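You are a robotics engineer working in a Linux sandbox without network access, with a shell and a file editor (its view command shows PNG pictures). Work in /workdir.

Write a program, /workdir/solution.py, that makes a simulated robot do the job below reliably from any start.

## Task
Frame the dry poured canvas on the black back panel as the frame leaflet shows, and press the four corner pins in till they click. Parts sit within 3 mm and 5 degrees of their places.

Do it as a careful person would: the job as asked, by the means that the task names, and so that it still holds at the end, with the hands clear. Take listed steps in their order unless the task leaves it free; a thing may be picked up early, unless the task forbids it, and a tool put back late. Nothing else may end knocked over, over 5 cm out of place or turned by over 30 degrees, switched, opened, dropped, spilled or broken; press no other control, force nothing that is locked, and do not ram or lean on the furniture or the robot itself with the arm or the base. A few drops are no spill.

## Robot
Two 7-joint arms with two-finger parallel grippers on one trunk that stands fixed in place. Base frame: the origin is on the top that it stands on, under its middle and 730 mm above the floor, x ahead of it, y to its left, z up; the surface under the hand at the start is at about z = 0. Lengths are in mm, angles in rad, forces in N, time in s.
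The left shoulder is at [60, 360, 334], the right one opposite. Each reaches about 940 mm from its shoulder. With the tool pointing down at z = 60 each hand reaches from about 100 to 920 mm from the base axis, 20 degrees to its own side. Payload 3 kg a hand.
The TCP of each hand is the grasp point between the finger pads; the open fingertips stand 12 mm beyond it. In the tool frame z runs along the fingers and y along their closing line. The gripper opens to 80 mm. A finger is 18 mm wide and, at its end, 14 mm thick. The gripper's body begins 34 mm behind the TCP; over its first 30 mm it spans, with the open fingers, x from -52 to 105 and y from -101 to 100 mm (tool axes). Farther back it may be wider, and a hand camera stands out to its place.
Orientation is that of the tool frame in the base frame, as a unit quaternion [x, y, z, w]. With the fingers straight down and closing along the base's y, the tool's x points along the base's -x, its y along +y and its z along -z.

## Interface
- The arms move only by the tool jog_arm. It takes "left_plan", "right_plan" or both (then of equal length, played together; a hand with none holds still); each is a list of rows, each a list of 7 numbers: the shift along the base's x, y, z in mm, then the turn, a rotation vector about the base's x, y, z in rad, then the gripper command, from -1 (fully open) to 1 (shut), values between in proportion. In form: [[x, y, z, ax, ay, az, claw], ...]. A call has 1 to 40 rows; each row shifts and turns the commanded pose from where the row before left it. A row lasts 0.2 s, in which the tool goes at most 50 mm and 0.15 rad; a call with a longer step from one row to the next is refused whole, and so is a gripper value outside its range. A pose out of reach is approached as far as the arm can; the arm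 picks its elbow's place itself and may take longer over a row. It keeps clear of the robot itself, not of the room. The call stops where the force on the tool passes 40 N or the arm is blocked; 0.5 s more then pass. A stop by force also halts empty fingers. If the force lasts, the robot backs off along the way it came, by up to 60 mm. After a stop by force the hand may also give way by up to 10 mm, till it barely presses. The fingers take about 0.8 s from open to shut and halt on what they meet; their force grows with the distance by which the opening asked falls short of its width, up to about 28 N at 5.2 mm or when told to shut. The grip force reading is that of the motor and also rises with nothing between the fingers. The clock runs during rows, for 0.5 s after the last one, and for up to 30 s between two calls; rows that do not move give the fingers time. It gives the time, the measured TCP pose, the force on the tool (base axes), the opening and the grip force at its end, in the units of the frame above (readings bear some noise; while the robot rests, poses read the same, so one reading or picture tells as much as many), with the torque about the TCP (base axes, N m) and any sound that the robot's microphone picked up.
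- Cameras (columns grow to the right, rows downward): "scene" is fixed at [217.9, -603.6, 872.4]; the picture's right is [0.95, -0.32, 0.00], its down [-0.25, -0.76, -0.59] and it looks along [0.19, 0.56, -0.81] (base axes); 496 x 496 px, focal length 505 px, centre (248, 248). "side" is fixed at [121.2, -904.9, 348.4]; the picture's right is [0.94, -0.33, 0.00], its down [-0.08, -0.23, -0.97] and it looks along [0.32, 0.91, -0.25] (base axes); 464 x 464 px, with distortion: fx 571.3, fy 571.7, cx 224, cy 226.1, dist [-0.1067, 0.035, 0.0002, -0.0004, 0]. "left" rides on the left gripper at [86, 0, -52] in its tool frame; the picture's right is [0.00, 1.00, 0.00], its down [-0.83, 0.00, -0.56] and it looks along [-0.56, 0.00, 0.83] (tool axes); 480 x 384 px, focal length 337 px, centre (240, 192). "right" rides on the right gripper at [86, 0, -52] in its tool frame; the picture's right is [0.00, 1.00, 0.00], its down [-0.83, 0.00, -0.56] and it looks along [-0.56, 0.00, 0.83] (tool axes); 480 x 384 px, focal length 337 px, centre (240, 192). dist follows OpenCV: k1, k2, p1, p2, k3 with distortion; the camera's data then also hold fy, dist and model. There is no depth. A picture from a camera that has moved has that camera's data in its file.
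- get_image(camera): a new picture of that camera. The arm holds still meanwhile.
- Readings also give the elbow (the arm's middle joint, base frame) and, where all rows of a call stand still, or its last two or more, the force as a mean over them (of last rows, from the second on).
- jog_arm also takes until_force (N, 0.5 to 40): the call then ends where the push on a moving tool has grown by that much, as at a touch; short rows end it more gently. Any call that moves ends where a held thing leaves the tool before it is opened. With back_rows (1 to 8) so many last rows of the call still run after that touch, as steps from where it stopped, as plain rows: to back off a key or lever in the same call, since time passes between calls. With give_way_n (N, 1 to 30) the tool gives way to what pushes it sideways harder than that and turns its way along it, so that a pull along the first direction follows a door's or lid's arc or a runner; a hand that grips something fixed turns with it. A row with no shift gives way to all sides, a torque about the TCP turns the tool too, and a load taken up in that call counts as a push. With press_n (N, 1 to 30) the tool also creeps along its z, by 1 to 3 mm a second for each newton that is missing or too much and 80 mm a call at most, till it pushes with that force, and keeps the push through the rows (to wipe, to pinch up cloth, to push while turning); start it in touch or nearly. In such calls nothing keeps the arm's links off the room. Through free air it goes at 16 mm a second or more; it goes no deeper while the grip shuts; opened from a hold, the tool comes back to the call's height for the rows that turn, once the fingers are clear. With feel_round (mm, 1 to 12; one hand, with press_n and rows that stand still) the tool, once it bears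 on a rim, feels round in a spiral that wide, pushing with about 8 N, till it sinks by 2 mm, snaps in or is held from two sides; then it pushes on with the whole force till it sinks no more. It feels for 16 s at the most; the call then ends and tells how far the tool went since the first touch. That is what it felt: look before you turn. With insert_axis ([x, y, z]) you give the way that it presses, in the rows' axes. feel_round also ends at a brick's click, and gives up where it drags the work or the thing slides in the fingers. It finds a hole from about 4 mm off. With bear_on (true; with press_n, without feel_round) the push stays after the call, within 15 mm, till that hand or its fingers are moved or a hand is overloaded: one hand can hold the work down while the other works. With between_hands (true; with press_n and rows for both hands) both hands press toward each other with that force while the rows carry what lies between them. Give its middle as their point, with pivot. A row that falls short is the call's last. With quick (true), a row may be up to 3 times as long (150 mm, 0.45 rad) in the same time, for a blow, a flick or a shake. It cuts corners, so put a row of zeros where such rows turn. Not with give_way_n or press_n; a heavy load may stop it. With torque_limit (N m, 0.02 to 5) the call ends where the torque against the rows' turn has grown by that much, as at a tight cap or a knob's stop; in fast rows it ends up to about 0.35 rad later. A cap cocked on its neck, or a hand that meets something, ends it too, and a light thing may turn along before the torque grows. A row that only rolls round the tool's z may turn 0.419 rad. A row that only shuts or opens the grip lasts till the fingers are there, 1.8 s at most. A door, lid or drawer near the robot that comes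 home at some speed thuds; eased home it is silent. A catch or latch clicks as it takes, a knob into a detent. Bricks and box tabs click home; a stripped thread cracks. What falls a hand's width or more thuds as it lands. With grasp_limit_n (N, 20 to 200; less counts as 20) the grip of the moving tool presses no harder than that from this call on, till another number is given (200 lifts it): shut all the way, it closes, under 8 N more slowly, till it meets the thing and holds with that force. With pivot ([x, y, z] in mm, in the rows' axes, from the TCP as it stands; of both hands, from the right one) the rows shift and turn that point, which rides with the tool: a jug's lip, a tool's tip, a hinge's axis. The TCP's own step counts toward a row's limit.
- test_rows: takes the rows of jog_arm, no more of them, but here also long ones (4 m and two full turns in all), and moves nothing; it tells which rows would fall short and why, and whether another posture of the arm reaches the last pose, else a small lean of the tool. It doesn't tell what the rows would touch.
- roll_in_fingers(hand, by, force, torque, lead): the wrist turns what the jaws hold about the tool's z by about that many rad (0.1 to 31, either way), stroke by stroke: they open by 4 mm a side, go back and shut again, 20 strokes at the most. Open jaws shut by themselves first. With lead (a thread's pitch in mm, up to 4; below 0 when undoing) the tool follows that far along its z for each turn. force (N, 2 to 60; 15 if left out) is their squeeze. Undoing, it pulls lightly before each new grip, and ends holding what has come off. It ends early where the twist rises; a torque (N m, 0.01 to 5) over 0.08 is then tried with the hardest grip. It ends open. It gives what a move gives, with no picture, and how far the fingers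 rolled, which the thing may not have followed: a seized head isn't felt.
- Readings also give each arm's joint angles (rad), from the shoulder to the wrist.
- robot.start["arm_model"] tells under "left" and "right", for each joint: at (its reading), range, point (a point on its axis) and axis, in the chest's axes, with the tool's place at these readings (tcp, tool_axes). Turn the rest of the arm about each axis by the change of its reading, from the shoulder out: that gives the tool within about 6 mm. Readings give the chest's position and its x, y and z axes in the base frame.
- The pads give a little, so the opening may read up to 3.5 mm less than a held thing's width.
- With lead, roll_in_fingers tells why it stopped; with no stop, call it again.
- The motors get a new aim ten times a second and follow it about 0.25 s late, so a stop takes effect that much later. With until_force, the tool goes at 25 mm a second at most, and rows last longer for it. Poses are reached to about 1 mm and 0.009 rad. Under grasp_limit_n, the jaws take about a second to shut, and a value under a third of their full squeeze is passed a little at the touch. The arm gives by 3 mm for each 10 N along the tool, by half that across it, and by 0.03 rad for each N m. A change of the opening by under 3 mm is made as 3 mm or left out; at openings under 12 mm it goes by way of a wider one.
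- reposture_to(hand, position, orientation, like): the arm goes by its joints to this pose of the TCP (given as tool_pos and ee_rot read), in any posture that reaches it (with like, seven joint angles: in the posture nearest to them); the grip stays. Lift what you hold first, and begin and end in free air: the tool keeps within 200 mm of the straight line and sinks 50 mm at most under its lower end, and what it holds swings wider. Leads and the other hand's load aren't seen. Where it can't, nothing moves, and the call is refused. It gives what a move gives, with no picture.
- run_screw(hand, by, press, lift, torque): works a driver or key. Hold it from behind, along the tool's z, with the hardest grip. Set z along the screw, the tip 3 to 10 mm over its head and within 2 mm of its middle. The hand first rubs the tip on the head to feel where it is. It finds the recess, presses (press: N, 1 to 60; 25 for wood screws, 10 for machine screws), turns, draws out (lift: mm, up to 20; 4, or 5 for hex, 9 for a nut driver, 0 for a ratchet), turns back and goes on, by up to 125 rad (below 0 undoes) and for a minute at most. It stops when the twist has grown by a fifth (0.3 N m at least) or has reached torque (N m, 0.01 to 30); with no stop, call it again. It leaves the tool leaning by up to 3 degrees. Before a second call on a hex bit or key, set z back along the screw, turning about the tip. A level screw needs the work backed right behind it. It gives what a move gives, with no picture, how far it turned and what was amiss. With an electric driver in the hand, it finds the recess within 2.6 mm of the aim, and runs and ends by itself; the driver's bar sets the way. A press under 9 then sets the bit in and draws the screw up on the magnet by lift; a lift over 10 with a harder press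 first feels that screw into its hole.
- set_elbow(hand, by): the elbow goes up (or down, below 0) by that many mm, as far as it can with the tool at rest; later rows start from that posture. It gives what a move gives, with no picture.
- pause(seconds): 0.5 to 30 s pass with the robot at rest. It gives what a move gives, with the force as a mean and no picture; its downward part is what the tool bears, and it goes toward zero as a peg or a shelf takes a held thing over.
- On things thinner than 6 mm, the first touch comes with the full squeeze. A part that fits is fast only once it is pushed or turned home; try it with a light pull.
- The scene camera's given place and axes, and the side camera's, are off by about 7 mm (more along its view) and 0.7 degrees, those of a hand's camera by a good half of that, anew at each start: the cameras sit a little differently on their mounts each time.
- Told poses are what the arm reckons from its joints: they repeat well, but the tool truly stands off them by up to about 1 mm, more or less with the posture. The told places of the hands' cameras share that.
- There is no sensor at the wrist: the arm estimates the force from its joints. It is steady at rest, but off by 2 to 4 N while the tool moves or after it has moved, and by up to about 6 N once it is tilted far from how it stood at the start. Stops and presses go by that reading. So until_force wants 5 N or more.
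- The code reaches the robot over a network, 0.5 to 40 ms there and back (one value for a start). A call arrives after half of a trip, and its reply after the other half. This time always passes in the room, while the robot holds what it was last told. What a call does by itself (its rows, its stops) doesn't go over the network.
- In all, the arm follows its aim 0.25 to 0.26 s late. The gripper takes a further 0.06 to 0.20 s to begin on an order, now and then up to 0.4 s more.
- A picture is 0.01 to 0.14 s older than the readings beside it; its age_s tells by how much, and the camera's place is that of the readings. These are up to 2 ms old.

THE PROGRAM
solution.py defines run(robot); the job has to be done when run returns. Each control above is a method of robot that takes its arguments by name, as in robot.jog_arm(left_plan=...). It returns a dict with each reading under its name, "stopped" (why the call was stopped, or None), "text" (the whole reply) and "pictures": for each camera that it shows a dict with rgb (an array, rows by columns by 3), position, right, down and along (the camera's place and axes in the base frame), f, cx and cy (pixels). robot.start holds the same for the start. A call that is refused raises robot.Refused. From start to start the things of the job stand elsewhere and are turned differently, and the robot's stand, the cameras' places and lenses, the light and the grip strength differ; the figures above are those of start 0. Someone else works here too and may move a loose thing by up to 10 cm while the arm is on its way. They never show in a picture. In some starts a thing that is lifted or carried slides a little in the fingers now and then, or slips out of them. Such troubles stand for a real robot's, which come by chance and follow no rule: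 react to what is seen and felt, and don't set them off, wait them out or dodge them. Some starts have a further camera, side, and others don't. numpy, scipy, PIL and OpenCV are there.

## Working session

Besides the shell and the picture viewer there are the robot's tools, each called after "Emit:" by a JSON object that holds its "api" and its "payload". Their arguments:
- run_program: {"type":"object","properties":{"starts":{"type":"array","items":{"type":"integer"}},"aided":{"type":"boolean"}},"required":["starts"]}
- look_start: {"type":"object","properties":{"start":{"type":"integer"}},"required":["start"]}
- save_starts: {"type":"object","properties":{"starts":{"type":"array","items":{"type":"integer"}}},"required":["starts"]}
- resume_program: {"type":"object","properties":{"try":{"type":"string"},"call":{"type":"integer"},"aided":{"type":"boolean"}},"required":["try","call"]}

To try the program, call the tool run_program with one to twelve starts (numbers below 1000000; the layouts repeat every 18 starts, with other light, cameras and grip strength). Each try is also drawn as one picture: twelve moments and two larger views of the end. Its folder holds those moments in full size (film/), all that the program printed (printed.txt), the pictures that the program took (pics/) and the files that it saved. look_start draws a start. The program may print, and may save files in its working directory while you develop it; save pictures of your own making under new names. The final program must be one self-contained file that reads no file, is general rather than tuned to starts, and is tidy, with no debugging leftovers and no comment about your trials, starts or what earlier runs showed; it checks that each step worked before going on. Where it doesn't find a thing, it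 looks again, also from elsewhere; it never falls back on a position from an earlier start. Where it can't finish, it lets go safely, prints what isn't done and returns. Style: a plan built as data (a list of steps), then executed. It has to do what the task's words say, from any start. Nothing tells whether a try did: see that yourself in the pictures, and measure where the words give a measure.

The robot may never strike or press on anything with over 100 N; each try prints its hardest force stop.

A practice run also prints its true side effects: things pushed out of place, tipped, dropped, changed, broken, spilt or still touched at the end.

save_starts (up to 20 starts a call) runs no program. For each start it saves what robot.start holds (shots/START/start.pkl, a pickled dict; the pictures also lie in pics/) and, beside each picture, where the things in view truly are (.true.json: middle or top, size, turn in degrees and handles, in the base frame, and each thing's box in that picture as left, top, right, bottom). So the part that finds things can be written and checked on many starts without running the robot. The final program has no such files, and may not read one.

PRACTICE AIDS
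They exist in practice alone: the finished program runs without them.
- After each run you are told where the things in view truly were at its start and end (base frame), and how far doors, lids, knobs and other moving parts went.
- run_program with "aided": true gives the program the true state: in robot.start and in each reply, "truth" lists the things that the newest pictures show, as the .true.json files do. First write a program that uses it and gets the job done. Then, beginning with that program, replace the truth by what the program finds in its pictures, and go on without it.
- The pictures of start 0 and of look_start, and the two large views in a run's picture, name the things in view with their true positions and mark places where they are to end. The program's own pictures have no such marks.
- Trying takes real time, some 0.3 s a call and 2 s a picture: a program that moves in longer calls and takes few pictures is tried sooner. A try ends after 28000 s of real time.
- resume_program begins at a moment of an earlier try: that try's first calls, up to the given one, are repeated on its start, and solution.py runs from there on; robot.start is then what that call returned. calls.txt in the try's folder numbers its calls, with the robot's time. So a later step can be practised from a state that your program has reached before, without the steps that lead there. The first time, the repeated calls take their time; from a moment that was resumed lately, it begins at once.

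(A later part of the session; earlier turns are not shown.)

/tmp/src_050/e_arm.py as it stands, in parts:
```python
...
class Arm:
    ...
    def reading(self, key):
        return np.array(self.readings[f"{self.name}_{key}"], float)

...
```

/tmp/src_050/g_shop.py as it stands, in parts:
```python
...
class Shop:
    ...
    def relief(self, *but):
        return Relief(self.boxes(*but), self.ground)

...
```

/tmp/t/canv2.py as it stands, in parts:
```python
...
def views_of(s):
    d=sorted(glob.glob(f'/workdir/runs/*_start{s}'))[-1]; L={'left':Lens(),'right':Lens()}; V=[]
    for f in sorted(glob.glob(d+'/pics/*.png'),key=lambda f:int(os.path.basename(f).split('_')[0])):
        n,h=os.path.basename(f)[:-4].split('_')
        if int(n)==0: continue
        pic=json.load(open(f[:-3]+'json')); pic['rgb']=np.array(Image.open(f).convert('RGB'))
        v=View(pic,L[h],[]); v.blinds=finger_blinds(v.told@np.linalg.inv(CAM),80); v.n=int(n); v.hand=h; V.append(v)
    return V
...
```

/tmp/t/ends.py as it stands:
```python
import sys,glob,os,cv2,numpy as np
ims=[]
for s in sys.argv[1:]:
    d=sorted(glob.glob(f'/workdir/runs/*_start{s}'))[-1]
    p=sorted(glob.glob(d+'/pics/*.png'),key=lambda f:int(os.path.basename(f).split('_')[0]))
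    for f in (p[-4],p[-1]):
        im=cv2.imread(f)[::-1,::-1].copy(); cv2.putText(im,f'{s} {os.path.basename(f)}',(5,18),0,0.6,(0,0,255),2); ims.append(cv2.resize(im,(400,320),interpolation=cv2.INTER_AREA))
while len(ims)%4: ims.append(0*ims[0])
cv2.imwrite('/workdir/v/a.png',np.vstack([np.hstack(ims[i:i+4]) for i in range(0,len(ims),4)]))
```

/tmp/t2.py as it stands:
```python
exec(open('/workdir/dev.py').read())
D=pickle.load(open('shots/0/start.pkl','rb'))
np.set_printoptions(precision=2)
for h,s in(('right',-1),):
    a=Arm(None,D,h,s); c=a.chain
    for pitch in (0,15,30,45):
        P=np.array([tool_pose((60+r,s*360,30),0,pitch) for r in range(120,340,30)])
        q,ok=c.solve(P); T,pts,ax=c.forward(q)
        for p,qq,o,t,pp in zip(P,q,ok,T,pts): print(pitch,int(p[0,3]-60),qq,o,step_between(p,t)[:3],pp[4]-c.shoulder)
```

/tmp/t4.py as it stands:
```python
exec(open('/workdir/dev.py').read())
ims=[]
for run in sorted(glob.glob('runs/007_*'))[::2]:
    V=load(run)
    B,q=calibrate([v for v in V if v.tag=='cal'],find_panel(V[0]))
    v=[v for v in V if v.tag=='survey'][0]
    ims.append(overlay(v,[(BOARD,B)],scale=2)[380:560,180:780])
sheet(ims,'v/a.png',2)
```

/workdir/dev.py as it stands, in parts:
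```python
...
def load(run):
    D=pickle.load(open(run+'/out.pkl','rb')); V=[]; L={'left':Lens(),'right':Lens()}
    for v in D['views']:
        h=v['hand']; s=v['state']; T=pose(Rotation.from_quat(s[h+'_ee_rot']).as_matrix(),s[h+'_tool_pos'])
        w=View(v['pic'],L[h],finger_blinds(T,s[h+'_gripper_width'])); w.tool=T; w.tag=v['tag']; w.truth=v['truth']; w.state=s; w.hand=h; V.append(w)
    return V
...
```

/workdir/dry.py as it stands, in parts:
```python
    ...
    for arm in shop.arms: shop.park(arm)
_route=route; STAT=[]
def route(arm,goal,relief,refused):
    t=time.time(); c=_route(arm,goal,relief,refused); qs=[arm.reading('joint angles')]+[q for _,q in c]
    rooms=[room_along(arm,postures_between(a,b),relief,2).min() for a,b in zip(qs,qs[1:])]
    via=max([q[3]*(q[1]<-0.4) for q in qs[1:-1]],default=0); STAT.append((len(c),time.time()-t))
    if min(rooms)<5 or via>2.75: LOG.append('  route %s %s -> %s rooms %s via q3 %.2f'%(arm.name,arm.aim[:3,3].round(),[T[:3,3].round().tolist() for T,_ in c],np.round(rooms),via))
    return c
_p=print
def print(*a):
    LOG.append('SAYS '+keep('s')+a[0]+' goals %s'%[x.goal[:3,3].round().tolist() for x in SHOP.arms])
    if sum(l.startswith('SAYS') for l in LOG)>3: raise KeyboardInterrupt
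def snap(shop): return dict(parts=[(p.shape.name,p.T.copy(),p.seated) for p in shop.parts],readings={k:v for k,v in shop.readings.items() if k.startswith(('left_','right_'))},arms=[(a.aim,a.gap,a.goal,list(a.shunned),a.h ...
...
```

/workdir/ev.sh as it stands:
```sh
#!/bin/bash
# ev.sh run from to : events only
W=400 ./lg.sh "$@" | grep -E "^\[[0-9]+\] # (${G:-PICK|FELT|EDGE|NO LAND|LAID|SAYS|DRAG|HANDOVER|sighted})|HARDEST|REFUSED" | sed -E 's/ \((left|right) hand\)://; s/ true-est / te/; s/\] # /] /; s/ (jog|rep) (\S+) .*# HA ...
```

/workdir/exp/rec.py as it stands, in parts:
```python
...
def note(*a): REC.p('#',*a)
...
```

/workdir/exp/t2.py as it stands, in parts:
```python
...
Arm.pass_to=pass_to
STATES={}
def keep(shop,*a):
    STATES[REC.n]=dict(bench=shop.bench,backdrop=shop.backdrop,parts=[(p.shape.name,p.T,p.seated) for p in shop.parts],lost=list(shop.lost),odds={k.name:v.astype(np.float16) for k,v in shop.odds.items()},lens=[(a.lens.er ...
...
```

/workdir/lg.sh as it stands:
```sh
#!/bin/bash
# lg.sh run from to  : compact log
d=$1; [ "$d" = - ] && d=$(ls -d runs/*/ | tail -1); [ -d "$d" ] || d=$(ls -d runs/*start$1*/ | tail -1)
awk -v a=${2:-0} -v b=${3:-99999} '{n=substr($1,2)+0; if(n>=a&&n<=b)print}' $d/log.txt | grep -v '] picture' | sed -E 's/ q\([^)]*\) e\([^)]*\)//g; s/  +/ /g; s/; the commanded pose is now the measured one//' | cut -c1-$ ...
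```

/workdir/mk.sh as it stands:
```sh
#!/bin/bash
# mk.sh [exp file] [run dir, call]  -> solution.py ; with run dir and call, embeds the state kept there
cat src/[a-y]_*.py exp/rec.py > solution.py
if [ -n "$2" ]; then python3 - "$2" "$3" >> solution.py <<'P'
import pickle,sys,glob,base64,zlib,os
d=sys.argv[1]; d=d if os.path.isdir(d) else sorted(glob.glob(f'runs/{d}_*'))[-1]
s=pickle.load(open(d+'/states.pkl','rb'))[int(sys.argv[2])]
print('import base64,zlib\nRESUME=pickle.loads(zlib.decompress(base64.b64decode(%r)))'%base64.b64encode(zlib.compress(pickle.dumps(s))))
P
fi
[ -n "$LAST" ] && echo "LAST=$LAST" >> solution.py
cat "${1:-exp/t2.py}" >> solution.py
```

```bash
cd /workdir && cat > /tmp/t/e3.py <<'E'
s=open('/workdir/exp/t2.py').read()
add='''
_route=route
def route(arm,goal,relief,refused):
    try: return _route(arm,goal,relief,refused)
    except Trouble:
        f=sys._getframe(1); names=[]
        while f and len(names)<7: names.append(f.f_code.co_name); f=f.f_back
        note('SAYS noway',arm.name,'/'.join(names),'from',arm.aim[:3,3],arm.aim[:3,2],'to',goal[:3,3],goal[:3,2],'load',arm.load and arm.load.shape.name,'gap',arm.gap)
        pickle.dump(dict(name=arm.name,q=arm.reading('joint angles'),aim=arm.aim,goal=goal,gap=arm.gap,load=arm.load and arm.load.shape.name,hold=arm.hold,heights=relief.heights.astype(np.float16),refused=list(refused),model=SHOP.readings['arm_model'],shunned=arm.shunned),open('noway%d.pkl'%REC.n,'wb'))
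        raise
'''
open('/workdir/exp/t4.py','w').write(s.replace("STATES={}\n",add+"STATES={}\n",1))
E
python3 /tmp/t/e3.py && ./mk.sh exp/t4.py && python3 -c "import solution" && rm -rf __pycache__
```

```text
(no output)
```

Emit:
{"api": "run_program", "payload": {"starts": [2000,2011], "aided": true}}

```text
start 2000: the program ran to its end; ended at 1808 s after 1199 calls; force stops 1, the hardest at 40 N; side effects: none; picture: runs/052_start2000/film.png
truly, at the start (base frame, mm): canvas spacer middle [294.0, -271.0, 25.0], turned 1.0 degrees; canvas spacer middle [141.0, -98.0, 21.0], turned -112.0 degrees; dry poured canvas middle [363.0, -182.0, 51.0], turned -90.0 degrees; lower frame rail middle [261.0, 281.0, 29.0], turned 180.0 degrees; upper frame rail middle [303.0, 321.0, 29.0], turned 0.0 degrees; lower frame rail middle [303.0, 379.0, 29.0], turned 0.0 degrees; upper frame rail middle [366.0, 441.0, 29.0], turned 12.0 degrees; corner pin middle [444.0, 74.0, 18.0], turned 29.0 degrees; corner pin middle [456.0, 0.0, 13.0], turned 25.0 degrees; corner pin middle [445.0, 45.0, 16.0], turned 20.0 degrees; corner pin middle [151.0, -244.0, 13.0], turned -172.0 degrees; frame leaflet middle [597.0, 98.0, 133.0], turned -90.0 degrees
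truly, at the end (base frame, mm): canvas spacer middle [341.0, 99.0, 34.0], turned -90.0 degrees; canvas spacer middle [263.0, 99.0, 34.0], turned -90.0 degrees; dry poured canvas middle [302.0, 99.0, 46.0], turned -89.0 degrees; lower frame rail middle [392.0, 98.0, 38.0], turned 90.0 degrees; upper frame rail middle [302.0, 189.0, 38.0], turned 0.0 degrees; lower frame rail middle [212.0, 99.0, 38.0], turned -90.0 degrees; upper frame rail middle [302.0, 8.0, 38.0], turned 0.0 degrees; corner pin middle [392.0, 188.0, 40.0], turned -75.0 degrees; corner pin middle [212.0, 8.0, 39.0], turned -18.0 degrees; corner pin middle [392.0, 8.0, 40.0], turned -14.0 degrees; corner pin middle [212.0, 188.0, 40.0], turned -150.0 degrees
The canvas is framed.

start 2011: the program ran to its end; ended at 1679 s after 1076 calls; force stops 2, the hardest at 40 N; side effects: none; picture: runs/052_start2011/film.png
truly, at the start (base frame, mm): canvas spacer middle [293.0, -282.0, 25.0], turned -90.0 degrees; canvas spacer middle [212.0, -299.0, 25.0], turned -92.0 degrees; dry poured canvas middle [413.0, -282.0, 51.0], turned -90.0 degrees; lower frame rail middle [353.0, 163.0, 29.0], turned 0.0 degrees; upper frame rail middle [353.0, 221.0, 29.0], turned 0.0 degrees; lower frame rail middle [353.0, 279.0, 29.0], turned 0.0 degrees; upper frame rail middle [318.0, 375.0, 29.0], turned -1.0 degrees; corner pin middle [266.0, 127.0, 17.0], turned -68.0 degrees; corner pin middle [201.0, 74.0, 13.0], turned -152.0 degrees; corner pin middle [511.0, 14.0, 5.0], turned -44.0 degrees; corner pin middle [447.0, -123.0, 17.0], turned -39.0 degrees; frame leaflet middle [643.0, 26.0, 133.0], turned -91.0 degrees; back panel middle [353.0, -2.0, 21.0], turned -90.0 degrees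; framing board middle [353.0, -2.0, 28.0], turned -90.0 degrees; yellow paint shirt middle [369.0, 521.0, 36.0], its own corners (two of the hem, then the upper outer ends) [[373.0, 442.0, 5.0], [365.0, 514.0, 5.0], [467.0, 570.0, 5.0], [292.0, 466.0, 5.0]], the middle of its top edge [392.0, 605.0, 9.0], 20% lying open
truly, at the end (base frame, mm): canvas spacer middle [392.0, -2.0, 34.0], turned -89.0 degrees; canvas spacer middle [315.0, -2.0, 34.0], turned 91.0 degrees; dry poured canvas middle [355.0, -3.0, 46.0], turned -89.0 degrees; lower frame rail middle [264.0, -3.0, 38.0], turned -89.0 degrees; upper frame rail middle [353.0, 88.0, 38.0], turned 0.0 degrees; lower frame rail middle [444.0, -1.0, 38.0], turned 91.0 degrees; upper frame rail middle [355.0, -92.0, 38.0], turned -179.0 degrees; corner pin middle [445.0, -91.0, 40.0], turned -90.0 degrees; corner pin middle [263.0, 87.0, 40.0], turned 53.0 degrees; corner pin middle [443.0, 89.0, 40.0], turned -45.0 degrees; corner pin middle [265.0, -93.0, 40.0], turned 151.0 degrees
The canvas is framed.
```

```bash
cd /workdir && cp /tmp/final_050.py solution.py && for s in 2000 2011; do ls runs/052_start$s | tr '\n' ' '; echo; G='SAYS|DRAG|END' W=230 ./ev.sh $s | grep -v REFUSED | head -40; done
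```

```text
calls.txt film film.png log.txt out.pkl pics printed.txt solution.py states.pkl 
[389] DRAG sweep [-153.3 -341.1 12.8]
[393] DRAG stroke left way [ -0. 117.] ends [[290.0, -270.0, 63.0], [100.0, -271.0, 0.0]]
[442] DRAG swept True
[472] SAYS Trying again: the left arm stopped short (stopped in row 1 the force on the tool passed its limit at 40 N (the readings are from after the stop)).
[498] DRAG sweep [-158.6 -338.2 5.9]
[502] DRAG stroke left way [-20. 112.] ends [[311.0, -252.0, 80.0], [130.0, -284.0, 0.0]]
[551] DRAG swept True
[575] DRAG sweep [-162. -310.8 5.5]
[579] DRAG stroke left way [-14. 78.] ends [[308.0, -224.0, 76.0], [126.0, -257.0, 0.0]]
[628] DRAG swept True
[1033] SAYS Trying again: the fingers missed the pin.
[1198] SAYS The canvas is framed.
[1198] END cpu 499 real 1486
calls.txt film film.png log.txt out.pkl pics printed.txt solution.py states.pkl 
[361] SAYS Trying again: the left arm stopped short (stopped in row 4 the held thing left the tool).
[521] DRAG upper rail [-35.1 376.6 28.6] [array([ 42., -16.]), array([ 70., -27.]), array([-42., -15.])]
[523] DRAG slide 0 drag upper rail [-35.1 376.6 28.6] [ 42. -16.] left [ 28.2 375.7 45.2] z [-0.3 0. -1. ] y [-0. -1. 0.]
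[532] SAYS Trying again: the left arm stopped short (stopped in row 4 the force on the tool passed its limit at 40 N (the readings are from after the stop)).
[558] DRAG upper rail [-33.7 375.9 28.7] [array([ 70., -26.]), array([-42., -15.]), array([ 42., -16.])]
[560] DRAG slide 0 drag upper rail [-33.7 375.9 28.7] [ 70. -26.] left [ 38.3 383.7 46.2] z [ 0. 0.3 -0.9] y [ 1. -0. 0.]
[568] SAYS Trying again: the left arm stopped short (stopped in row 5 the force on the tool passed its limit at 40 N (the readings are from after the stop)).
[594] DRAG upper rail [-30.5 375.2 28.5] [array([ 70., -27.]), array([-43., -14.]), array([ 42., -16.])]
[596] DRAG slide 0 drag upper rail [-30.5 375.2 28.5] [ 70. -27.] left [ 34. 378. 45.] z [-0.2 0.1 -1. ] y [-0.5 -0.9 0. ]
[628] DRAG upper rail [-27.2 371.8 28.8] [array([ 71., -24.]), array([-42., -16.]), array([-70., -27.])]
[630] DRAG slide 0 drag upper rail [-27.2 371.8 28.8] [ 71. -24.] left [ 38.8 379.1 46.2] z [-0.2 0.2 -0.9] y [0.7 0.7 0. ]
[775] SAYS Trying again: the left arm stopped short (stopped in row 7 the held thing left the tool).
[1075] SAYS The canvas is framed.
[1075] END cpu 510 real 1428
```

```bash
cd /workdir && cat lg.sh; ./lg.sh 2011 520 533 | cut -c1-260; echo; ./lg.sh 2011 562 569 | cut -c1-260;  echo; ./lg.sh 2011 596 606 | cut -c1-260; echo; ./lg.sh 2000 452 473 | cut -c1-260
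```

```text
#!/bin/bash
# lg.sh run from to  : compact log
d=$1; [ "$d" = - ] && d=$(ls -d runs/*/ | tail -1); [ -d "$d" ] || d=$(ls -d runs/*start$1*/ | tail -1)
awk -v a=${2:-0} -v b=${3:-99999} '{n=substr($1,2)+0; if(n>=a&&n<=b)print}' $d/log.txt | grep -v '] picture' | sed -E 's/ q\([^)]*\) e\([^)]*\)//g; s/  +/ /g; s/; the commanded pose is now the measured one//' | cut -c1-${W:-230}
[520] # inspect upper rail 0.93 [-0.7 0.3 -0.3 -0.4 -0.1 0. ] true-est [-0.7 0.8 0.4] tilt 0 at [-35.1 376.6 28.6] misfit 290.2
[521] test first_within_reach/within_reach/reaches/verdict every row is in reach
[521] # DRAG upper rail [-35.1 376.6 28.6] [array([ 42., -16.]), array([ 70., -27.]), array([-42., -15.])]
[522] test drag/best_slide/within_reach/reaches/verdict every row is in reach
[523] test drag/best_slide/reaches/verdict every row is in reach
[523] # DRAG slide 0 drag upper rail [-35.1 376.6 28.6] [ 42. -16.] left [ 28.2 375.7 45.2] z [-0.3 0. -1. ] y [-0. -1. 0.]
[524] jog drag/slide/set_gap t=758 L3 p(340.0 337.2 171.5) F(0.8 0.1 1.6) w0.0 
[525] rep drag/slide/pass_to/pass_to/swing t=762 L0 p(385.0 373.1 134.9) F(0.6 -1.1 0.0) w0.0 
[526] jog drag/slide/pass_to/pass_to t=763 L1 p(384.8 373.2 134.8) F(0.6 -1.8 1.8) w0.0 
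[527] jog drag/slide/pass_to/pass_to t=764 L2 p(385.5 373.3 84.7) F(0.9 -0.4 1.0) w0.0 
[528] # last_look upper rail 0.88 [-0.8 -0.1 -0. -0. 0. 0. ] true-est [0.1 0.9 0.4] tilt 0
[529] jog drag/slide t=765 L3 p(384.0 373.8 70.8) F(0.8 -0.8 1.0) w0.0 
[530] jog drag/slide/touch {'until_force': 6} t=768 L10 p(384.8 373.4 60.2) F(0.2 -0.8 0.9) w0.0 stopped in row 10 (left hand): the force on the tool changed by as much as was asked; the commanded pose now lies on the row's line, 
[531] jog drag/slide t=769 L3 p(384.8 373.5 60.2) F(-2.2 -0.9 7.2) w0.0 
[532] jog drag/slide/touch {'until_force': 15} t=770 L15 p(389.5 372.3 60.5) F(1.8 -0.8 1.5) w0.0 stopped in row 4 (left hand): the force on the tool passed its limit at 40 N (the readings are from after the stop)
[532] # SAYS Trying again: the left arm stopped short (stopped in row 4 (left hand): the force on the tool passed its limit at 40 N (the readings are from after the stop)).
[533] jog recover/set_gap t=771 L3 p(389.5 372.3 60.4) F(1.7 -0.8 1.6) w7.9 

[562] rep drag/slide/pass_to/pass_to/swing t=841 L0 p(392.5 376.9 80.8) F(-0.9 0.7 1.8) w0.0 
[563] jog drag/slide/pass_to/pass_to t=842 L1 p(392.1 378.0 80.8) F(0.0 0.5 1.9) w0.0 
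[564] # last_look upper rail 0.53 [ 0.4 0.1 -0. 0. 0. -0. ] true-est [-0.5 0.4 0.3] tilt 0
[565] jog drag/slide t=843 L2 p(392.1 377.7 71.0) F(-0.2 0.2 1.6) w0.0 
[566] jog drag/slide/touch {'until_force': 6} t=845 L10 p(392.5 377.8 60.7) F(0.4 0.8 2.0) w0.0 stopped in row 10 (left hand): the force on the tool changed by as much as was asked; the commanded pose now lies on the row's line, a
[567] jog drag/slide t=846 L3 p(392.6 377.8 60.6) F(-1.8 1.2 8.8) w0.0 
[568] jog drag/slide/touch {'until_force': 15} t=848 L26 p(399.1 374.2 60.7) F(-1.2 -0.4 4.3) w0.0 stopped in row 5 (left hand): the force on the tool passed its limit at 40 N (the readings are from after the stop)
[568] # SAYS Trying again: the left arm stopped short (stopped in row 5 (left hand): the force on the tool passed its limit at 40 N (the readings are from after the stop)).
[569] jog recover/set_gap t=849 L3 p(398.9 374.2 60.8) F(-0.8 -0.8 1.4) w7.9 

[596] test drag/best_slide/reaches/verdict every row is in reach
[596] # DRAG slide 0 drag upper rail [-30.5 375.2 28.5] [ 70. -27.] left [ 34. 378. 45.] z [-0.2 0.1 -1. ] y [-0.5 -0.9 0. ]
[597] jog drag/slide/set_gap t=911 L3 p(401.2 403.3 152.0) F(1.0 -0.8 1.6) w0.0 
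[598] jog drag/slide/pass_to/pass_to t=913 L7 p(391.0 374.5 109.6) F(1.1 -0.4 2.4) w0.0 
[599] jog drag/slide/pass_to/pass_to t=914 L1 p(390.8 374.3 84.9) F(0.3 0.1 2.3) w0.0 
[600] # last_look upper rail 0.83 [-1. 0.4 -0. -0. -0. 0.1] true-est [0.6 0.7 0.5] tilt 0
[601] jog drag/slide t=916 L3 p(390.3 374.8 70.3) F(0.7 -0.5 1.5) w0.0 
[602] jog drag/slide/touch {'until_force': 6} t=918 L10 p(389.9 375.2 60.6) F(0.0 -0.2 2.0) w0.0 stopped in row 9 (left hand): the force on the tool changed by as much as was asked; the commanded pose now lies on the row's line, a
[603] jog drag/slide t=919 L3 p(390.0 375.2 60.4) F(-2.3 0.1 8.9) w0.0 
[604] jog drag/slide/touch {'until_force': 15} t=921 L26 p(401.1 370.4 62.1) F(-1.1 0.0 2.4) w0.0 stopped in row 6 (left hand): the force on the tool changed by as much as was asked; the commanded pose now lies on the row's line, 
[605] jog drag/slide t=922 L4 p(400.7 371.3 88.6) F(0.4 0.0 1.6) w0.0 
[606] rep follow_board/panel_views/glance/pass_to/pass_to/swing t=924 L0 p(451.6 370.6 135.3) F(-0.3 -0.3 1.8) w0.0 

[452] jog free_pins/free_one/follow_board/panel_views/glance/pass_to/pass_to t=668 L4 p(343.8 98.7 171.0) F(0.5 -0.3 -1.6) w80.0 
[454] rep free_pins/free_one/follow_board/panel_views/glance/pass_to/pass_to/swing t=671 L0 p(307.0 121.2 173.5) F(1.8 0.2 0.8) w80.0 
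[455] jog free_pins/free_one/follow_board/panel_views/glance/pass_to/pass_to t=672 L1 p(305.8 121.2 173.4) F(0.8 0.5 0.8) w80.0 
[456] # BOARD 0.91 [-0.2 -0.2 0.3] apart 1.1 true-est [ 0.4 -0.4]
[457] test free_pins/free_one/inspect/confirm/close_views/two_views/within_reach/reaches/verdict every row is in reach
[458] rep free_pins/free_one/inspect/confirm/close_views/two_views/pass_to/pass_to/swing t=684 L0 p(178.9 -164.8 86.6) F(-0.3 -0.5 -0.5) w80.0 
[459] jog free_pins/free_one/inspect/confirm/close_views/two_views/pass_to/pass_to t=685 L1 p(180.2 -164.4 87.0) F(0.7 0.1 -0.6) w80.0 
[461] test free_pins/free_one/inspect/confirm/close_views/two_views/within_reach/reaches/verdict every row is in reach
[462] rep free_pins/free_one/inspect/confirm/close_views/two_views/pass_to/pass_to/swing t=689 L0 p(245.8 -61.7 180.4) F(0.3 0.9 0.8) w80.0 
[463] jog free_pins/free_one/inspect/confirm/close_views/two_views/pass_to/pass_to t=690 L1 p(245.6 -61.9 180.5) F(1.0 0.9 1.0) w80.0 
[464] # inspect pin 0.80 [-0.7 -0.2 -0. 0.1 -1.8 -0. ] true-est [-0.1 -0.4 0.1] tilt 83 at [-163.7 -254.5 5.9] misfit 203.7
[464] # WAIT None
[465] test free_pins/free_one/first_within_reach/within_reach/reaches/verdict every row is in reach
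[465] # PICK pin [-163.7 -254.5 5.9] L7.1(l0E k0 d4.0)
[466] jog free_pins/free_one/take/set_gap t=696 L3 p(245.6 -61.8 180.4) F(1.0 0.9 1.0) w24.5 
[467] rep free_pins/free_one/take/pass_to/pass_to/swing t=701 L0 p(146.0 -139.4 51.9) F(0.9 -0.8 -1.1) w24.5 
[468] jog free_pins/free_one/take/pass_to/pass_to t=701 L1 p(145.9 -139.4 51.9) F(0.9 -0.8 -1.2) w24.5 
[469] # last_look pin 0.72 [-0. 0.3 0.3 -0.5 -0. -0. ] true-est [ 0.1 -0.8 0. ] tilt 83
[470] jog free_pins/free_one/take t=703 L3 p(146.1 -139.5 34.9) F(1.0 1.0 -0.2) w24.5 
[471] jog free_pins/free_one/take/touch {'until_force': 8} t=704 L4 p(146.2 -139.6 24.4) F(1.9 -0.3 -0.3) w24.5 
[472] jog free_pins/free_one/take/set_gap t=705 L3 p(146.1 -139.5 24.4) F(1.4 -0.2 -0.9) w0.0 stopped in row 1 (left hand): the force on the tool passed its limit at 40 N (the readings are from after the stop)
[472] # SAYS Trying again: the left arm stopped short (stopped in row 1 (left hand): the force on the tool passed its limit at 40 N (the readings are from after the stop)).
[473] jog free_pins/recover/set_gap t=706 L3 p(146.2 -139.5 24.4) F(1.2 -0.2 -0.8) w8.1 
```

```bash
cd /workdir && md5sum solution.py runs/051_start2011/solution.py
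```

```text
415c24670b01dc889ab1a59da4e5708a  solution.py
415c24670b01dc889ab1a59da4e5708a  runs/051_start2011/solution.py
```

Emit:
{"api": "run_program", "payload": {"starts": [2012,2013,2014,2015,2016,2017]}}

```text
start 2012: the program ran to its end; ended at 1101 s after 768 calls; force stops 0; side effects: none; picture: runs/053_start2012/film.png
truly, at the start (base frame, mm): canvas spacer middle [293.0, -232.0, 25.0], turned -90.0 degrees; canvas spacer middle [238.0, -232.0, 25.0], turned -90.0 degrees; dry poured canvas middle [413.0, -232.0, 51.0], turned -90.0 degrees; lower frame rail middle [353.0, 213.0, 29.0], turned 0.0 degrees; upper frame rail middle [353.0, 271.0, 29.0], turned 0.0 degrees; lower frame rail middle [353.0, 329.0, 29.0], turned 0.0 degrees; upper frame rail middle [335.0, 393.0, 29.0], turned -170.0 degrees; corner pin middle [330.0, -76.0, 17.0], turned -51.0 degrees; corner pin middle [504.0, 83.0, 12.0], turned 0.0 degrees; corner pin middle [288.0, -78.0, 17.0], turned 10.0 degrees; corner pin middle [498.0, 35.0, 15.0], turned 53.0 degrees; frame leaflet middle [651.0, 20.0, 133.0], turned -90.0 degrees; yellow paint shirt middle [369.0, 571.0, 36.0], its own corners (two of the hem, then the upper outer ends) [[373.0, 492.0, 5.0], [365.0, 564.0, 5.0], [467.0, 620.0, 5.0], [292.0, 516.0, 5.0]], the middle of its top edge [392.0, 655.0, 9.0], 20% lying open; back panel middle [353.0, 48.0, 21.0], turned -90.0 degrees; laundry tray middle [378.0, 568.0, 25.0], turned 0.0 degrees; framing board middle [353.0, 48.0, 28.0], turned -90.0 degrees
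truly, at the end (base frame, mm): canvas spacer middle [391.0, 49.0, 34.0], turned -89.0 degrees; canvas spacer middle [314.0, 48.0, 34.0], turned -89.0 degrees; dry poured canvas middle [354.0, 49.0, 46.0], turned -89.0 degrees; lower frame rail middle [443.0, 49.0, 38.0], turned 91.0 degrees; upper frame rail middle [354.0, -42.0, 38.0], turned 1.0 degrees; lower frame rail middle [263.0, 48.0, 38.0], turned -89.0 degrees; upper frame rail middle [351.0, 139.0, 38.0], turned -179.0 degrees; corner pin middle [442.0, 139.0, 40.0], turned -60.0 degrees; corner pin middle [262.0, 138.0, 40.0], turned 26.0 degrees; corner pin middle [443.0, -41.0, 40.0], turned -46.0 degrees; corner pin middle [263.0, -42.0, 40.0], turned -150.0 degrees
Trying again: the spacer has been moved.
The canvas is framed.

start 2013: the program ran to its end; ended at 1272 s after 858 calls; force stops 0; side effects: none; picture: runs/053_start2013/film.png
truly, at the start (base frame, mm): canvas spacer middle [293.0, -332.0, 25.0], turned -90.0 degrees; canvas spacer middle [238.0, -332.0, 25.0], turned -90.0 degrees; dry poured canvas middle [413.0, -332.0, 51.0], turned -90.0 degrees; lower frame rail middle [373.0, 122.0, 29.0], turned -1.0 degrees; upper frame rail middle [353.0, 171.0, 29.0], turned 0.0 degrees; lower frame rail middle [353.0, 229.0, 29.0], turned 0.0 degrees; upper frame rail middle [353.0, 287.0, 29.0], turned 0.0 degrees; corner pin middle [273.0, -438.0, 12.0], turned -88.0 degrees; corner pin middle [223.0, -172.0, 17.0], turned 148.0 degrees; corner pin middle [170.0, -319.0, 5.0], turned -17.0 degrees; corner pin middle [489.0, -87.0, 17.0], turned -26.0 degrees; frame leaflet middle [611.0, -137.0, 133.0], turned -90.0 degrees; folded purple paint shirt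 middle [339.0, -557.0, 31.0], turned -89.0 degrees; folded teal paint shirt middle [338.0, -565.0, 10.0], turned -91.0 degrees; framing board middle [353.0, -52.0, 28.0], turned -90.0 degrees
truly, at the end (base frame, mm): canvas spacer middle [314.0, -52.0, 34.0], turned -91.0 degrees; canvas spacer middle [392.0, -53.0, 34.0], turned 89.0 degrees; dry poured canvas middle [354.0, -53.0, 46.0], turned -91.0 degrees; lower frame rail middle [443.0, -53.0, 38.0], turned -91.0 degrees; upper frame rail middle [354.0, 38.0, 38.0], turned 179.0 degrees; lower frame rail middle [263.0, -51.0, 38.0], turned -91.0 degrees; upper frame rail middle [352.0, -142.0, 38.0], turned -1.0 degrees; corner pin middle [442.0, -143.0, 39.0], turned -135.0 degrees; corner pin middle [262.0, -141.0, 39.0], turned -60.0 degrees; corner pin middle [264.0, 39.0, 40.0], turned -45.0 degrees; corner pin middle [444.0, 37.0, 40.0], turned 105.0 degrees
The canvas is framed.

start 2014: the program ran to its end; ended at 977 s after 667 calls; force stops 0; side effects: none; picture: runs/053_start2014/film.png
truly, at the start (base frame, mm): canvas spacer middle [293.0, -232.0, 25.0], turned -90.0 degrees; canvas spacer middle [218.0, -217.0, 25.0], turned 88.0 degrees; dry poured canvas middle [413.0, -232.0, 51.0], turned -90.0 degrees; lower frame rail middle [336.0, 183.0, 29.0], turned -3.0 degrees; upper frame rail middle [375.0, 279.0, 29.0], turned 175.0 degrees; lower frame rail middle [353.0, 329.0, 29.0], turned 0.0 degrees; upper frame rail middle [443.0, 413.0, 29.0], turned -175.0 degrees; corner pin middle [496.0, -129.0, 17.0], turned 18.0 degrees; corner pin middle [287.0, -337.0, 12.0], turned -92.0 degrees; corner pin middle [229.0, 121.0, 17.0], turned 94.0 degrees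; corner pin middle [509.0, 13.0, 12.0], turned -27.0 degrees; frame leaflet middle [647.0, 48.0, 133.0], turned -90.0 degrees; folded purple paint shirt middle [339.0, -457.0, 31.0], turned -89.0 degrees; folded teal paint shirt middle [338.0, -465.0, 10.0], turned -91.0 degrees; yellow paint shirt middle [369.0, 571.0, 36.0], its own corners (two of the hem, then the upper outer ends) [[373.0, 492.0, 5.0], [365.0, 564.0, 5.0], [467.0, 620.0, 5.0], [292.0, 516.0, 5.0]], the middle of its top edge [392.0, 655.0, 9.0], 20% lying open
truly, at the end (base frame, mm): canvas spacer middle [391.0, 48.0, 34.0], turned -90.0 degrees; canvas spacer middle [314.0, 48.0, 34.0], turned -90.0 degrees; dry poured canvas middle [353.0, 47.0, 46.0], turned -90.0 degrees; lower frame rail middle [263.0, 49.0, 38.0], turned -91.0 degrees; upper frame rail middle [351.0, -42.0, 38.0], turned 179.0 degrees; lower frame rail middle [443.0, 47.0, 38.0], turned 89.0 degrees; upper frame rail middle [354.0, 138.0, 38.0], turned 180.0 degrees; corner pin middle [262.0, -42.0, 39.0], turned -105.0 degrees; corner pin middle [263.0, 139.0, 39.0], turned -10.0 degrees; corner pin middle [443.0, 137.0, 40.0], turned 104.0 degrees; corner pin middle [442.0, -43.0, 40.0], turned -87.0 degrees
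The canvas is framed.

start 2015: the program ran to its end; ended at 1486 s after 1020 calls; force stops 1, the hardest at 40 N; side effects: none; picture: runs/053_start2015/film.png
truly, at the start (base frame, mm): canvas spacer middle [242.0, -340.0, 25.0], turned 77.0 degrees; canvas spacer middle [188.0, -332.0, 25.0], turned -90.0 degrees; dry poured canvas middle [363.0, -332.0, 51.0], turned -90.0 degrees; lower frame rail middle [364.0, 86.0, 29.0], turned 179.0 degrees; upper frame rail middle [234.0, 135.0, 29.0], turned -4.0 degrees; lower frame rail middle [263.0, 216.0, 29.0], turned -4.0 degrees; upper frame rail middle [355.0, 293.0, 29.0], turned -175.0 degrees; corner pin middle [196.0, -186.0, 17.0], turned 169.0 degrees; corner pin middle [161.0, -47.0, 16.0], turned 173.0 degrees; corner pin middle [176.0, -107.0, 17.0], turned -103.0 degrees; frame leaflet middle [586.0, -25.0, 133.0], turned -89.0 degrees; folded purple paint shirt middle [289.0, -557.0, 31.0], turned -89.0 degrees; back panel middle [303.0, -52.0, 21.0], turned -90.0 degrees; framing board middle [303.0, -52.0, 28.0], turned -90.0 degrees
truly, at the end (base frame, mm): canvas spacer middle [341.0, -52.0, 34.0], turned 90.0 degrees; canvas spacer middle [264.0, -53.0, 34.0], turned 90.0 degrees; dry poured canvas middle [302.0, -53.0, 46.0], turned -90.0 degrees; lower frame rail middle [393.0, -52.0, 38.0], turned -90.0 degrees; upper frame rail middle [302.0, -143.0, 38.0], turned 0.0 degrees; lower frame rail middle [213.0, -53.0, 38.0], turned -90.0 degrees; upper frame rail middle [303.0, 37.0, 38.0], turned -180.0 degrees; corner pin middle [213.0, -143.0, 39.0], turned -59.0 degrees; corner pin middle [213.0, 37.0, 40.0], turned 15.0 degrees; corner pin middle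 [393.0, 37.0, 40.0], turned -61.0 degrees; corner pin middle [393.0, -143.0, 40.0], turned -75.0 degrees
Trying again: the left arm stopped short (stopped in row 1 (left hand): the force on the tool passed its limit at 40 N (the readings are from after the stop); the commanded pose is now the measured one).
Trying again: the upper rail does not go into its seat.
The canvas is framed.

start 2016: the program ran to its end; ended at 1349 s after 947 calls; force stops 1, the hardest at 40 N; side effects: none; picture: runs/053_start2016/film.png
truly, at the start (base frame, mm): canvas spacer middle [195.0, -199.0, 13.0], turned 92.0 degrees; canvas spacer middle [284.0, -343.0, 25.0], turned 58.0 degrees; dry poured canvas middle [413.0, -332.0, 51.0], turned -90.0 degrees; lower frame rail middle [274.0, 75.0, 29.0], turned -3.0 degrees; upper frame rail middle [493.0, 4.0, 29.0], turned -88.0 degrees; lower frame rail middle [301.0, 228.0, 29.0], turned -8.0 degrees; upper frame rail middle [353.0, 287.0, 29.0], turned 0.0 degrees; corner pin middle [416.0, -170.0, 17.0], turned 110.0 degrees; corner pin middle [476.0, -137.0, 17.0], turned 29.0 degrees; corner pin middle [198.0, -11.0, 13.0], turned -163.0 degrees; frame leaflet middle [631.0, -71.0, 133.0], turned -88.0 degrees; folded purple paint shirt middle [339.0, -557.0, 31.0], turned -89.0 degrees; folded teal paint shirt middle [338.0, -565.0, 10.0], turned -91.0 degrees; back panel middle [353.0, -52.0, 21.0], turned -90.0 degrees; framing board middle [353.0, -52.0, 28.0], turned -90.0 degrees
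truly, at the end (base frame, mm): canvas spacer middle [393.0, -53.0, 34.0], turned 90.0 degrees; canvas spacer middle [315.0, -52.0, 34.0], turned 90.0 degrees; dry poured canvas middle [353.0, -52.0, 46.0], turned -90.0 degrees; lower frame rail middle [444.0, -53.0, 38.0], turned -90.0 degrees; upper frame rail middle [354.0, -143.0, 38.0], turned 180.0 degrees; lower frame rail middle [264.0, -52.0, 38.0], turned -90.0 degrees; upper frame rail middle [354.0, 37.0, 38.0], turned 180.0 degrees; corner pin middle [444.0, -143.0, 39.0], turned 45.0 degrees; corner pin middle [264.0, 38.0, 40.0], turned 16.0 degrees; corner pin middle [444.0, 37.0, 40.0], turned 106.0 degrees; corner pin middle [264.0, -142.0, 40.0], turned -90.0 degrees
Trying again: the right arm stopped short (stopped (right hand): the held thing left the tool; the commanded pose is now the measured one).
Trying again: the left arm stopped short (stopped in row 4 (left hand): the held thing left the tool; the commanded pose is now the measured one).
Trying again: the left arm stopped short (stopped in row 18 (left hand): the force on the tool passed its limit at 40 N (the readings are from after the stop); the commanded pose is now the measured one).
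Trying again: the right arm stopped short (stopped in row 3 (right hand): the held thing left the tool; the commanded pose is now the measured one).
The canvas is framed.

start 2017: the program ran to its end; ended at 1232 s after 843 calls; force stops 0; side effects: none; picture: runs/053_start2017/film.png
truly, at the start (base frame, mm): canvas spacer middle [293.0, -332.0, 25.0], turned -90.0 degrees; canvas spacer middle [198.0, -288.0, 23.0], turned 34.0 degrees; dry poured canvas middle [413.0, -332.0, 51.0], turned -90.0 degrees; lower frame rail middle [419.0, 104.0, 29.0], turned -15.0 degrees; upper frame rail middle [353.0, 171.0, 29.0], turned 0.0 degrees; lower frame rail middle [421.0, 249.0, 29.0], turned 3.0 degrees; upper frame rail middle [353.0, 287.0, 29.0], turned 0.0 degrees; corner pin middle [195.0, -38.0, 12.0], turned 177.0 degrees; corner pin middle [477.0, -188.0, 17.0], turned 60.0 degrees; corner pin middle [181.0, -425.0, 6.0], turned 65.0 degrees; corner pin middle [369.0, -234.0, 17.0], turned -106.0 degrees; frame leaflet middle [645.0, -95.0, 133.0], turned -92.0 degrees; folded purple paint shirt middle [339.0, -557.0, 31.0], turned -89.0 degrees; framing board middle [353.0, -52.0, 28.0], turned -90.0 degrees; back panel middle [353.0, -52.0, 21.0], turned -90.0 degrees; folded teal paint shirt middle [338.0, -565.0, 10.0], turned -91.0 degrees
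truly, at the end (base frame, mm): canvas spacer middle [391.0, -52.0, 34.0], turned -90.0 degrees; canvas spacer middle [314.0, -51.0, 34.0], turned 89.0 degrees; dry poured canvas middle [353.0, -52.0, 46.0], turned -90.0 degrees; lower frame rail middle [262.0, -51.0, 38.0], turned 89.0 degrees; upper frame rail middle [354.0, 38.0, 38.0], turned -1.0 degrees; lower frame rail middle [443.0, -53.0, 38.0], turned -91.0 degrees; upper frame rail middle [352.0, -142.0, 38.0], turned -1.0 degrees; corner pin middle [442.0, -143.0, 40.0], turned 55.0 degrees; corner pin middle [444.0, 37.0, 40.0], turned -75.0 degrees; corner pin middle [262.0, -140.0, 40.0], turned -62.0 degrees; corner pin middle [264.0, 40.0, 39.0], turned 30.0 degrees
The canvas is framed.
```

```bash
cd /workdir && rm -f v/a.png && sed -i "s/glob.glob(f'\/workdir\/runs\/\*_start{s}')/glob.glob(f'\/workdir\/runs\/05[013]_start{s}')/" /tmp/t/ends.py /tmp/t/canv2.py && sed -i 's/(400,320)/(300,240)/; s/%4/%6/; s/i:i+4/i:i+6/; s/len(ims),4)/len(ims),6)/' /tmp/t/ends.py && python3 /tmp/t/ends.py 2006 2007 2008 2009 2010 2011 2012 2013 2014 2015 2016 2017 && ./py /tmp/t/canv2.py 2012 2013 2014 2015 2016 2017; md5sum solution.py runs/05[013]_start*/solution.py | cut -c1-32 | uniq -c; for d in runs/05[013]_start*; do echo "$(basename $d) slips $(grep -c 'left the tool' $d/printed.txt) 40N $(grep -c 'at 40 N' $d/printed.txt) other $(grep Trying $d/printed.txt | grep -vc 'left the tool\|at 40 N')"; done; rm -rf __pycache__
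```

```text
2012 agree 0.82 bench [353.   48.7] canvas-frame [1.8 0.7] |1.9| sd [0.1 0.7]
2013 agree 0.83 bench [352.6 -51.5] canvas-frame [ 1.6 -0.6] |1.7| sd [0.9 0.9]
2014 agree 0.61 bench [352.8  47.3] canvas-frame [ 0.8 -0.5] |0.9| sd [1.1 0.5]
2015 agree 0.63 bench [303.6 -52.3] canvas-frame [-0.2 -0.3] |0.4| sd [0.2 0.2]
2016 agree 0.83 bench [352.4 -51.7] canvas-frame [-0.7  0.6] |0.9| sd [1.  0.7]
2017 agree 0.66 bench [353.3 -52.2] canvas-frame [ 1.3 -0.1] |1.3| sd [1.  0.2]
     19 415c24670b01dc889ab1a59da4e5708a
050_start2000 slips 0 40N 0 other 6
050_start2001 slips 0 40N 0 other 1
050_start2002 slips 0 40N 0 other 1
050_start2003 slips 0 40N 0 other 0
050_start2004 slips 5 40N 0 other 1
050_start2005 slips 0 40N 0 other 1
051_start2006 slips 0 40N 0 other 0
051_start2007 slips 0 40N 0 other 0
051_start2008 slips 0 40N 0 other 0
051_start2009 slips 1 40N 0 other 1
051_start2010 slips 0 40N 0 other 0
051_start2011 slips 3 40N 1 other 1
053_start2012 slips 0 40N 0 other 1
053_start2013 slips 0 40N 0 other 0
053_start2014 slips 0 40N 0 other 0
053_start2015 slips 0 40N 1 other 1
053_start2016 slips 3 40N 1 other 0
053_start2017 slips 0 40N 0 other 0
```

View /workdir/v/a.png

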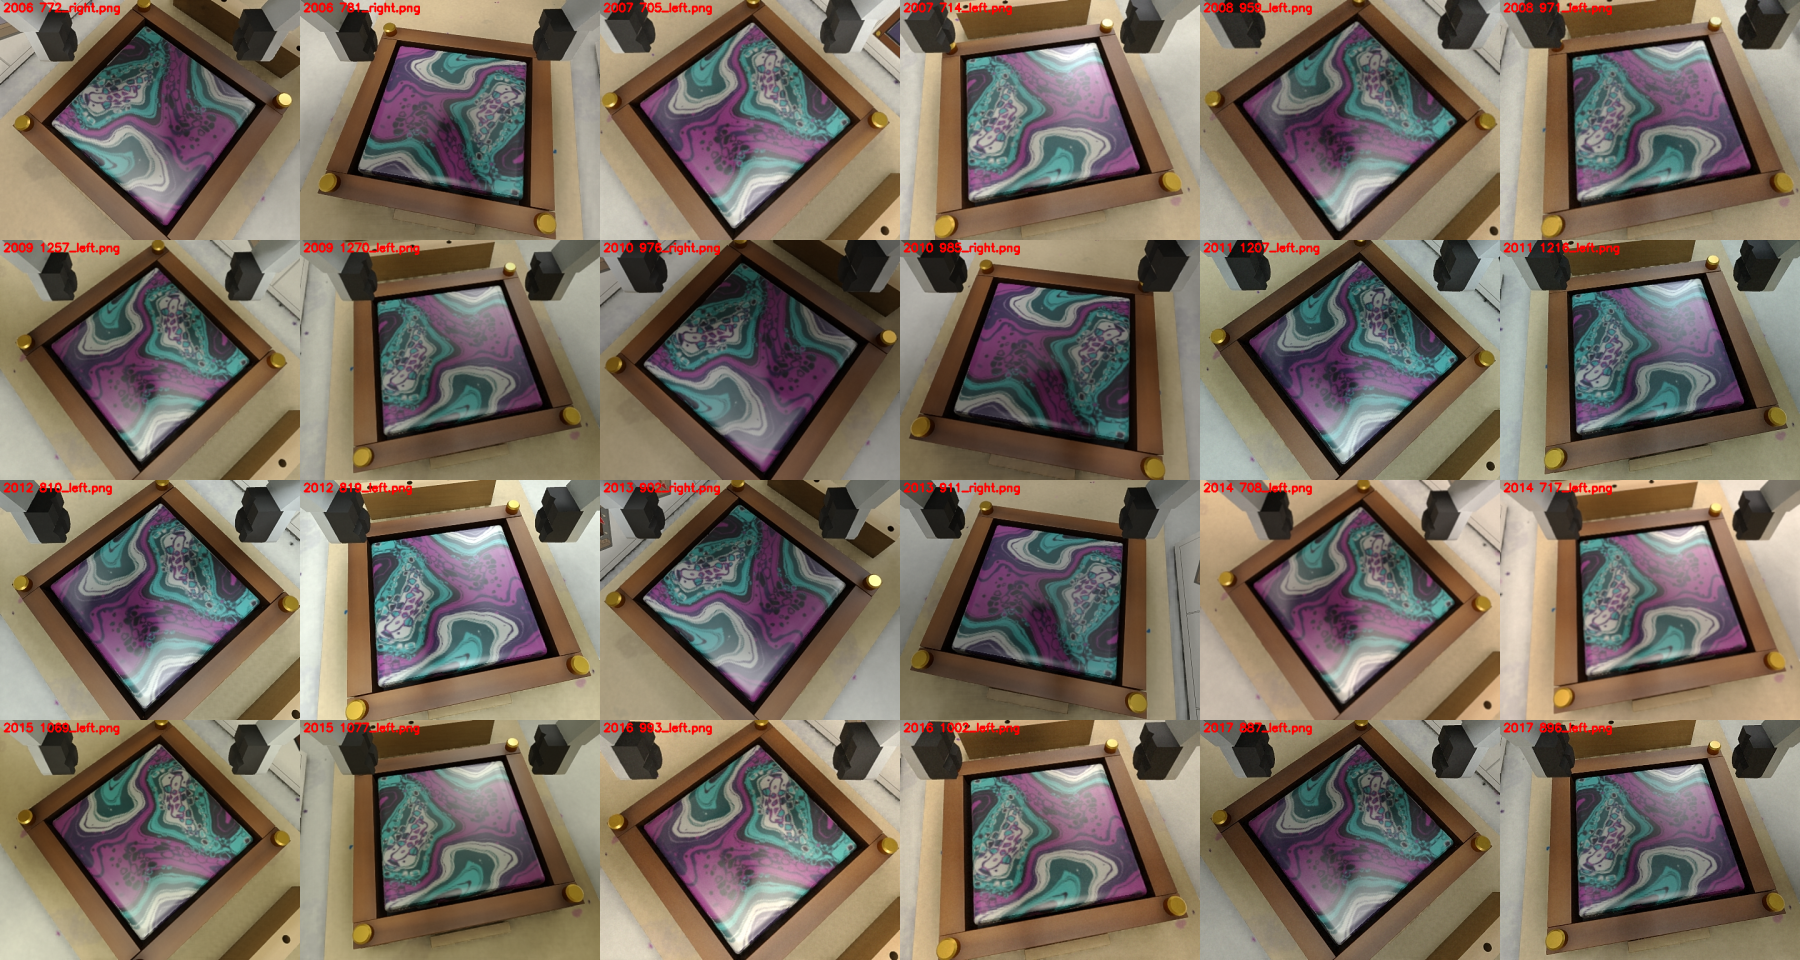

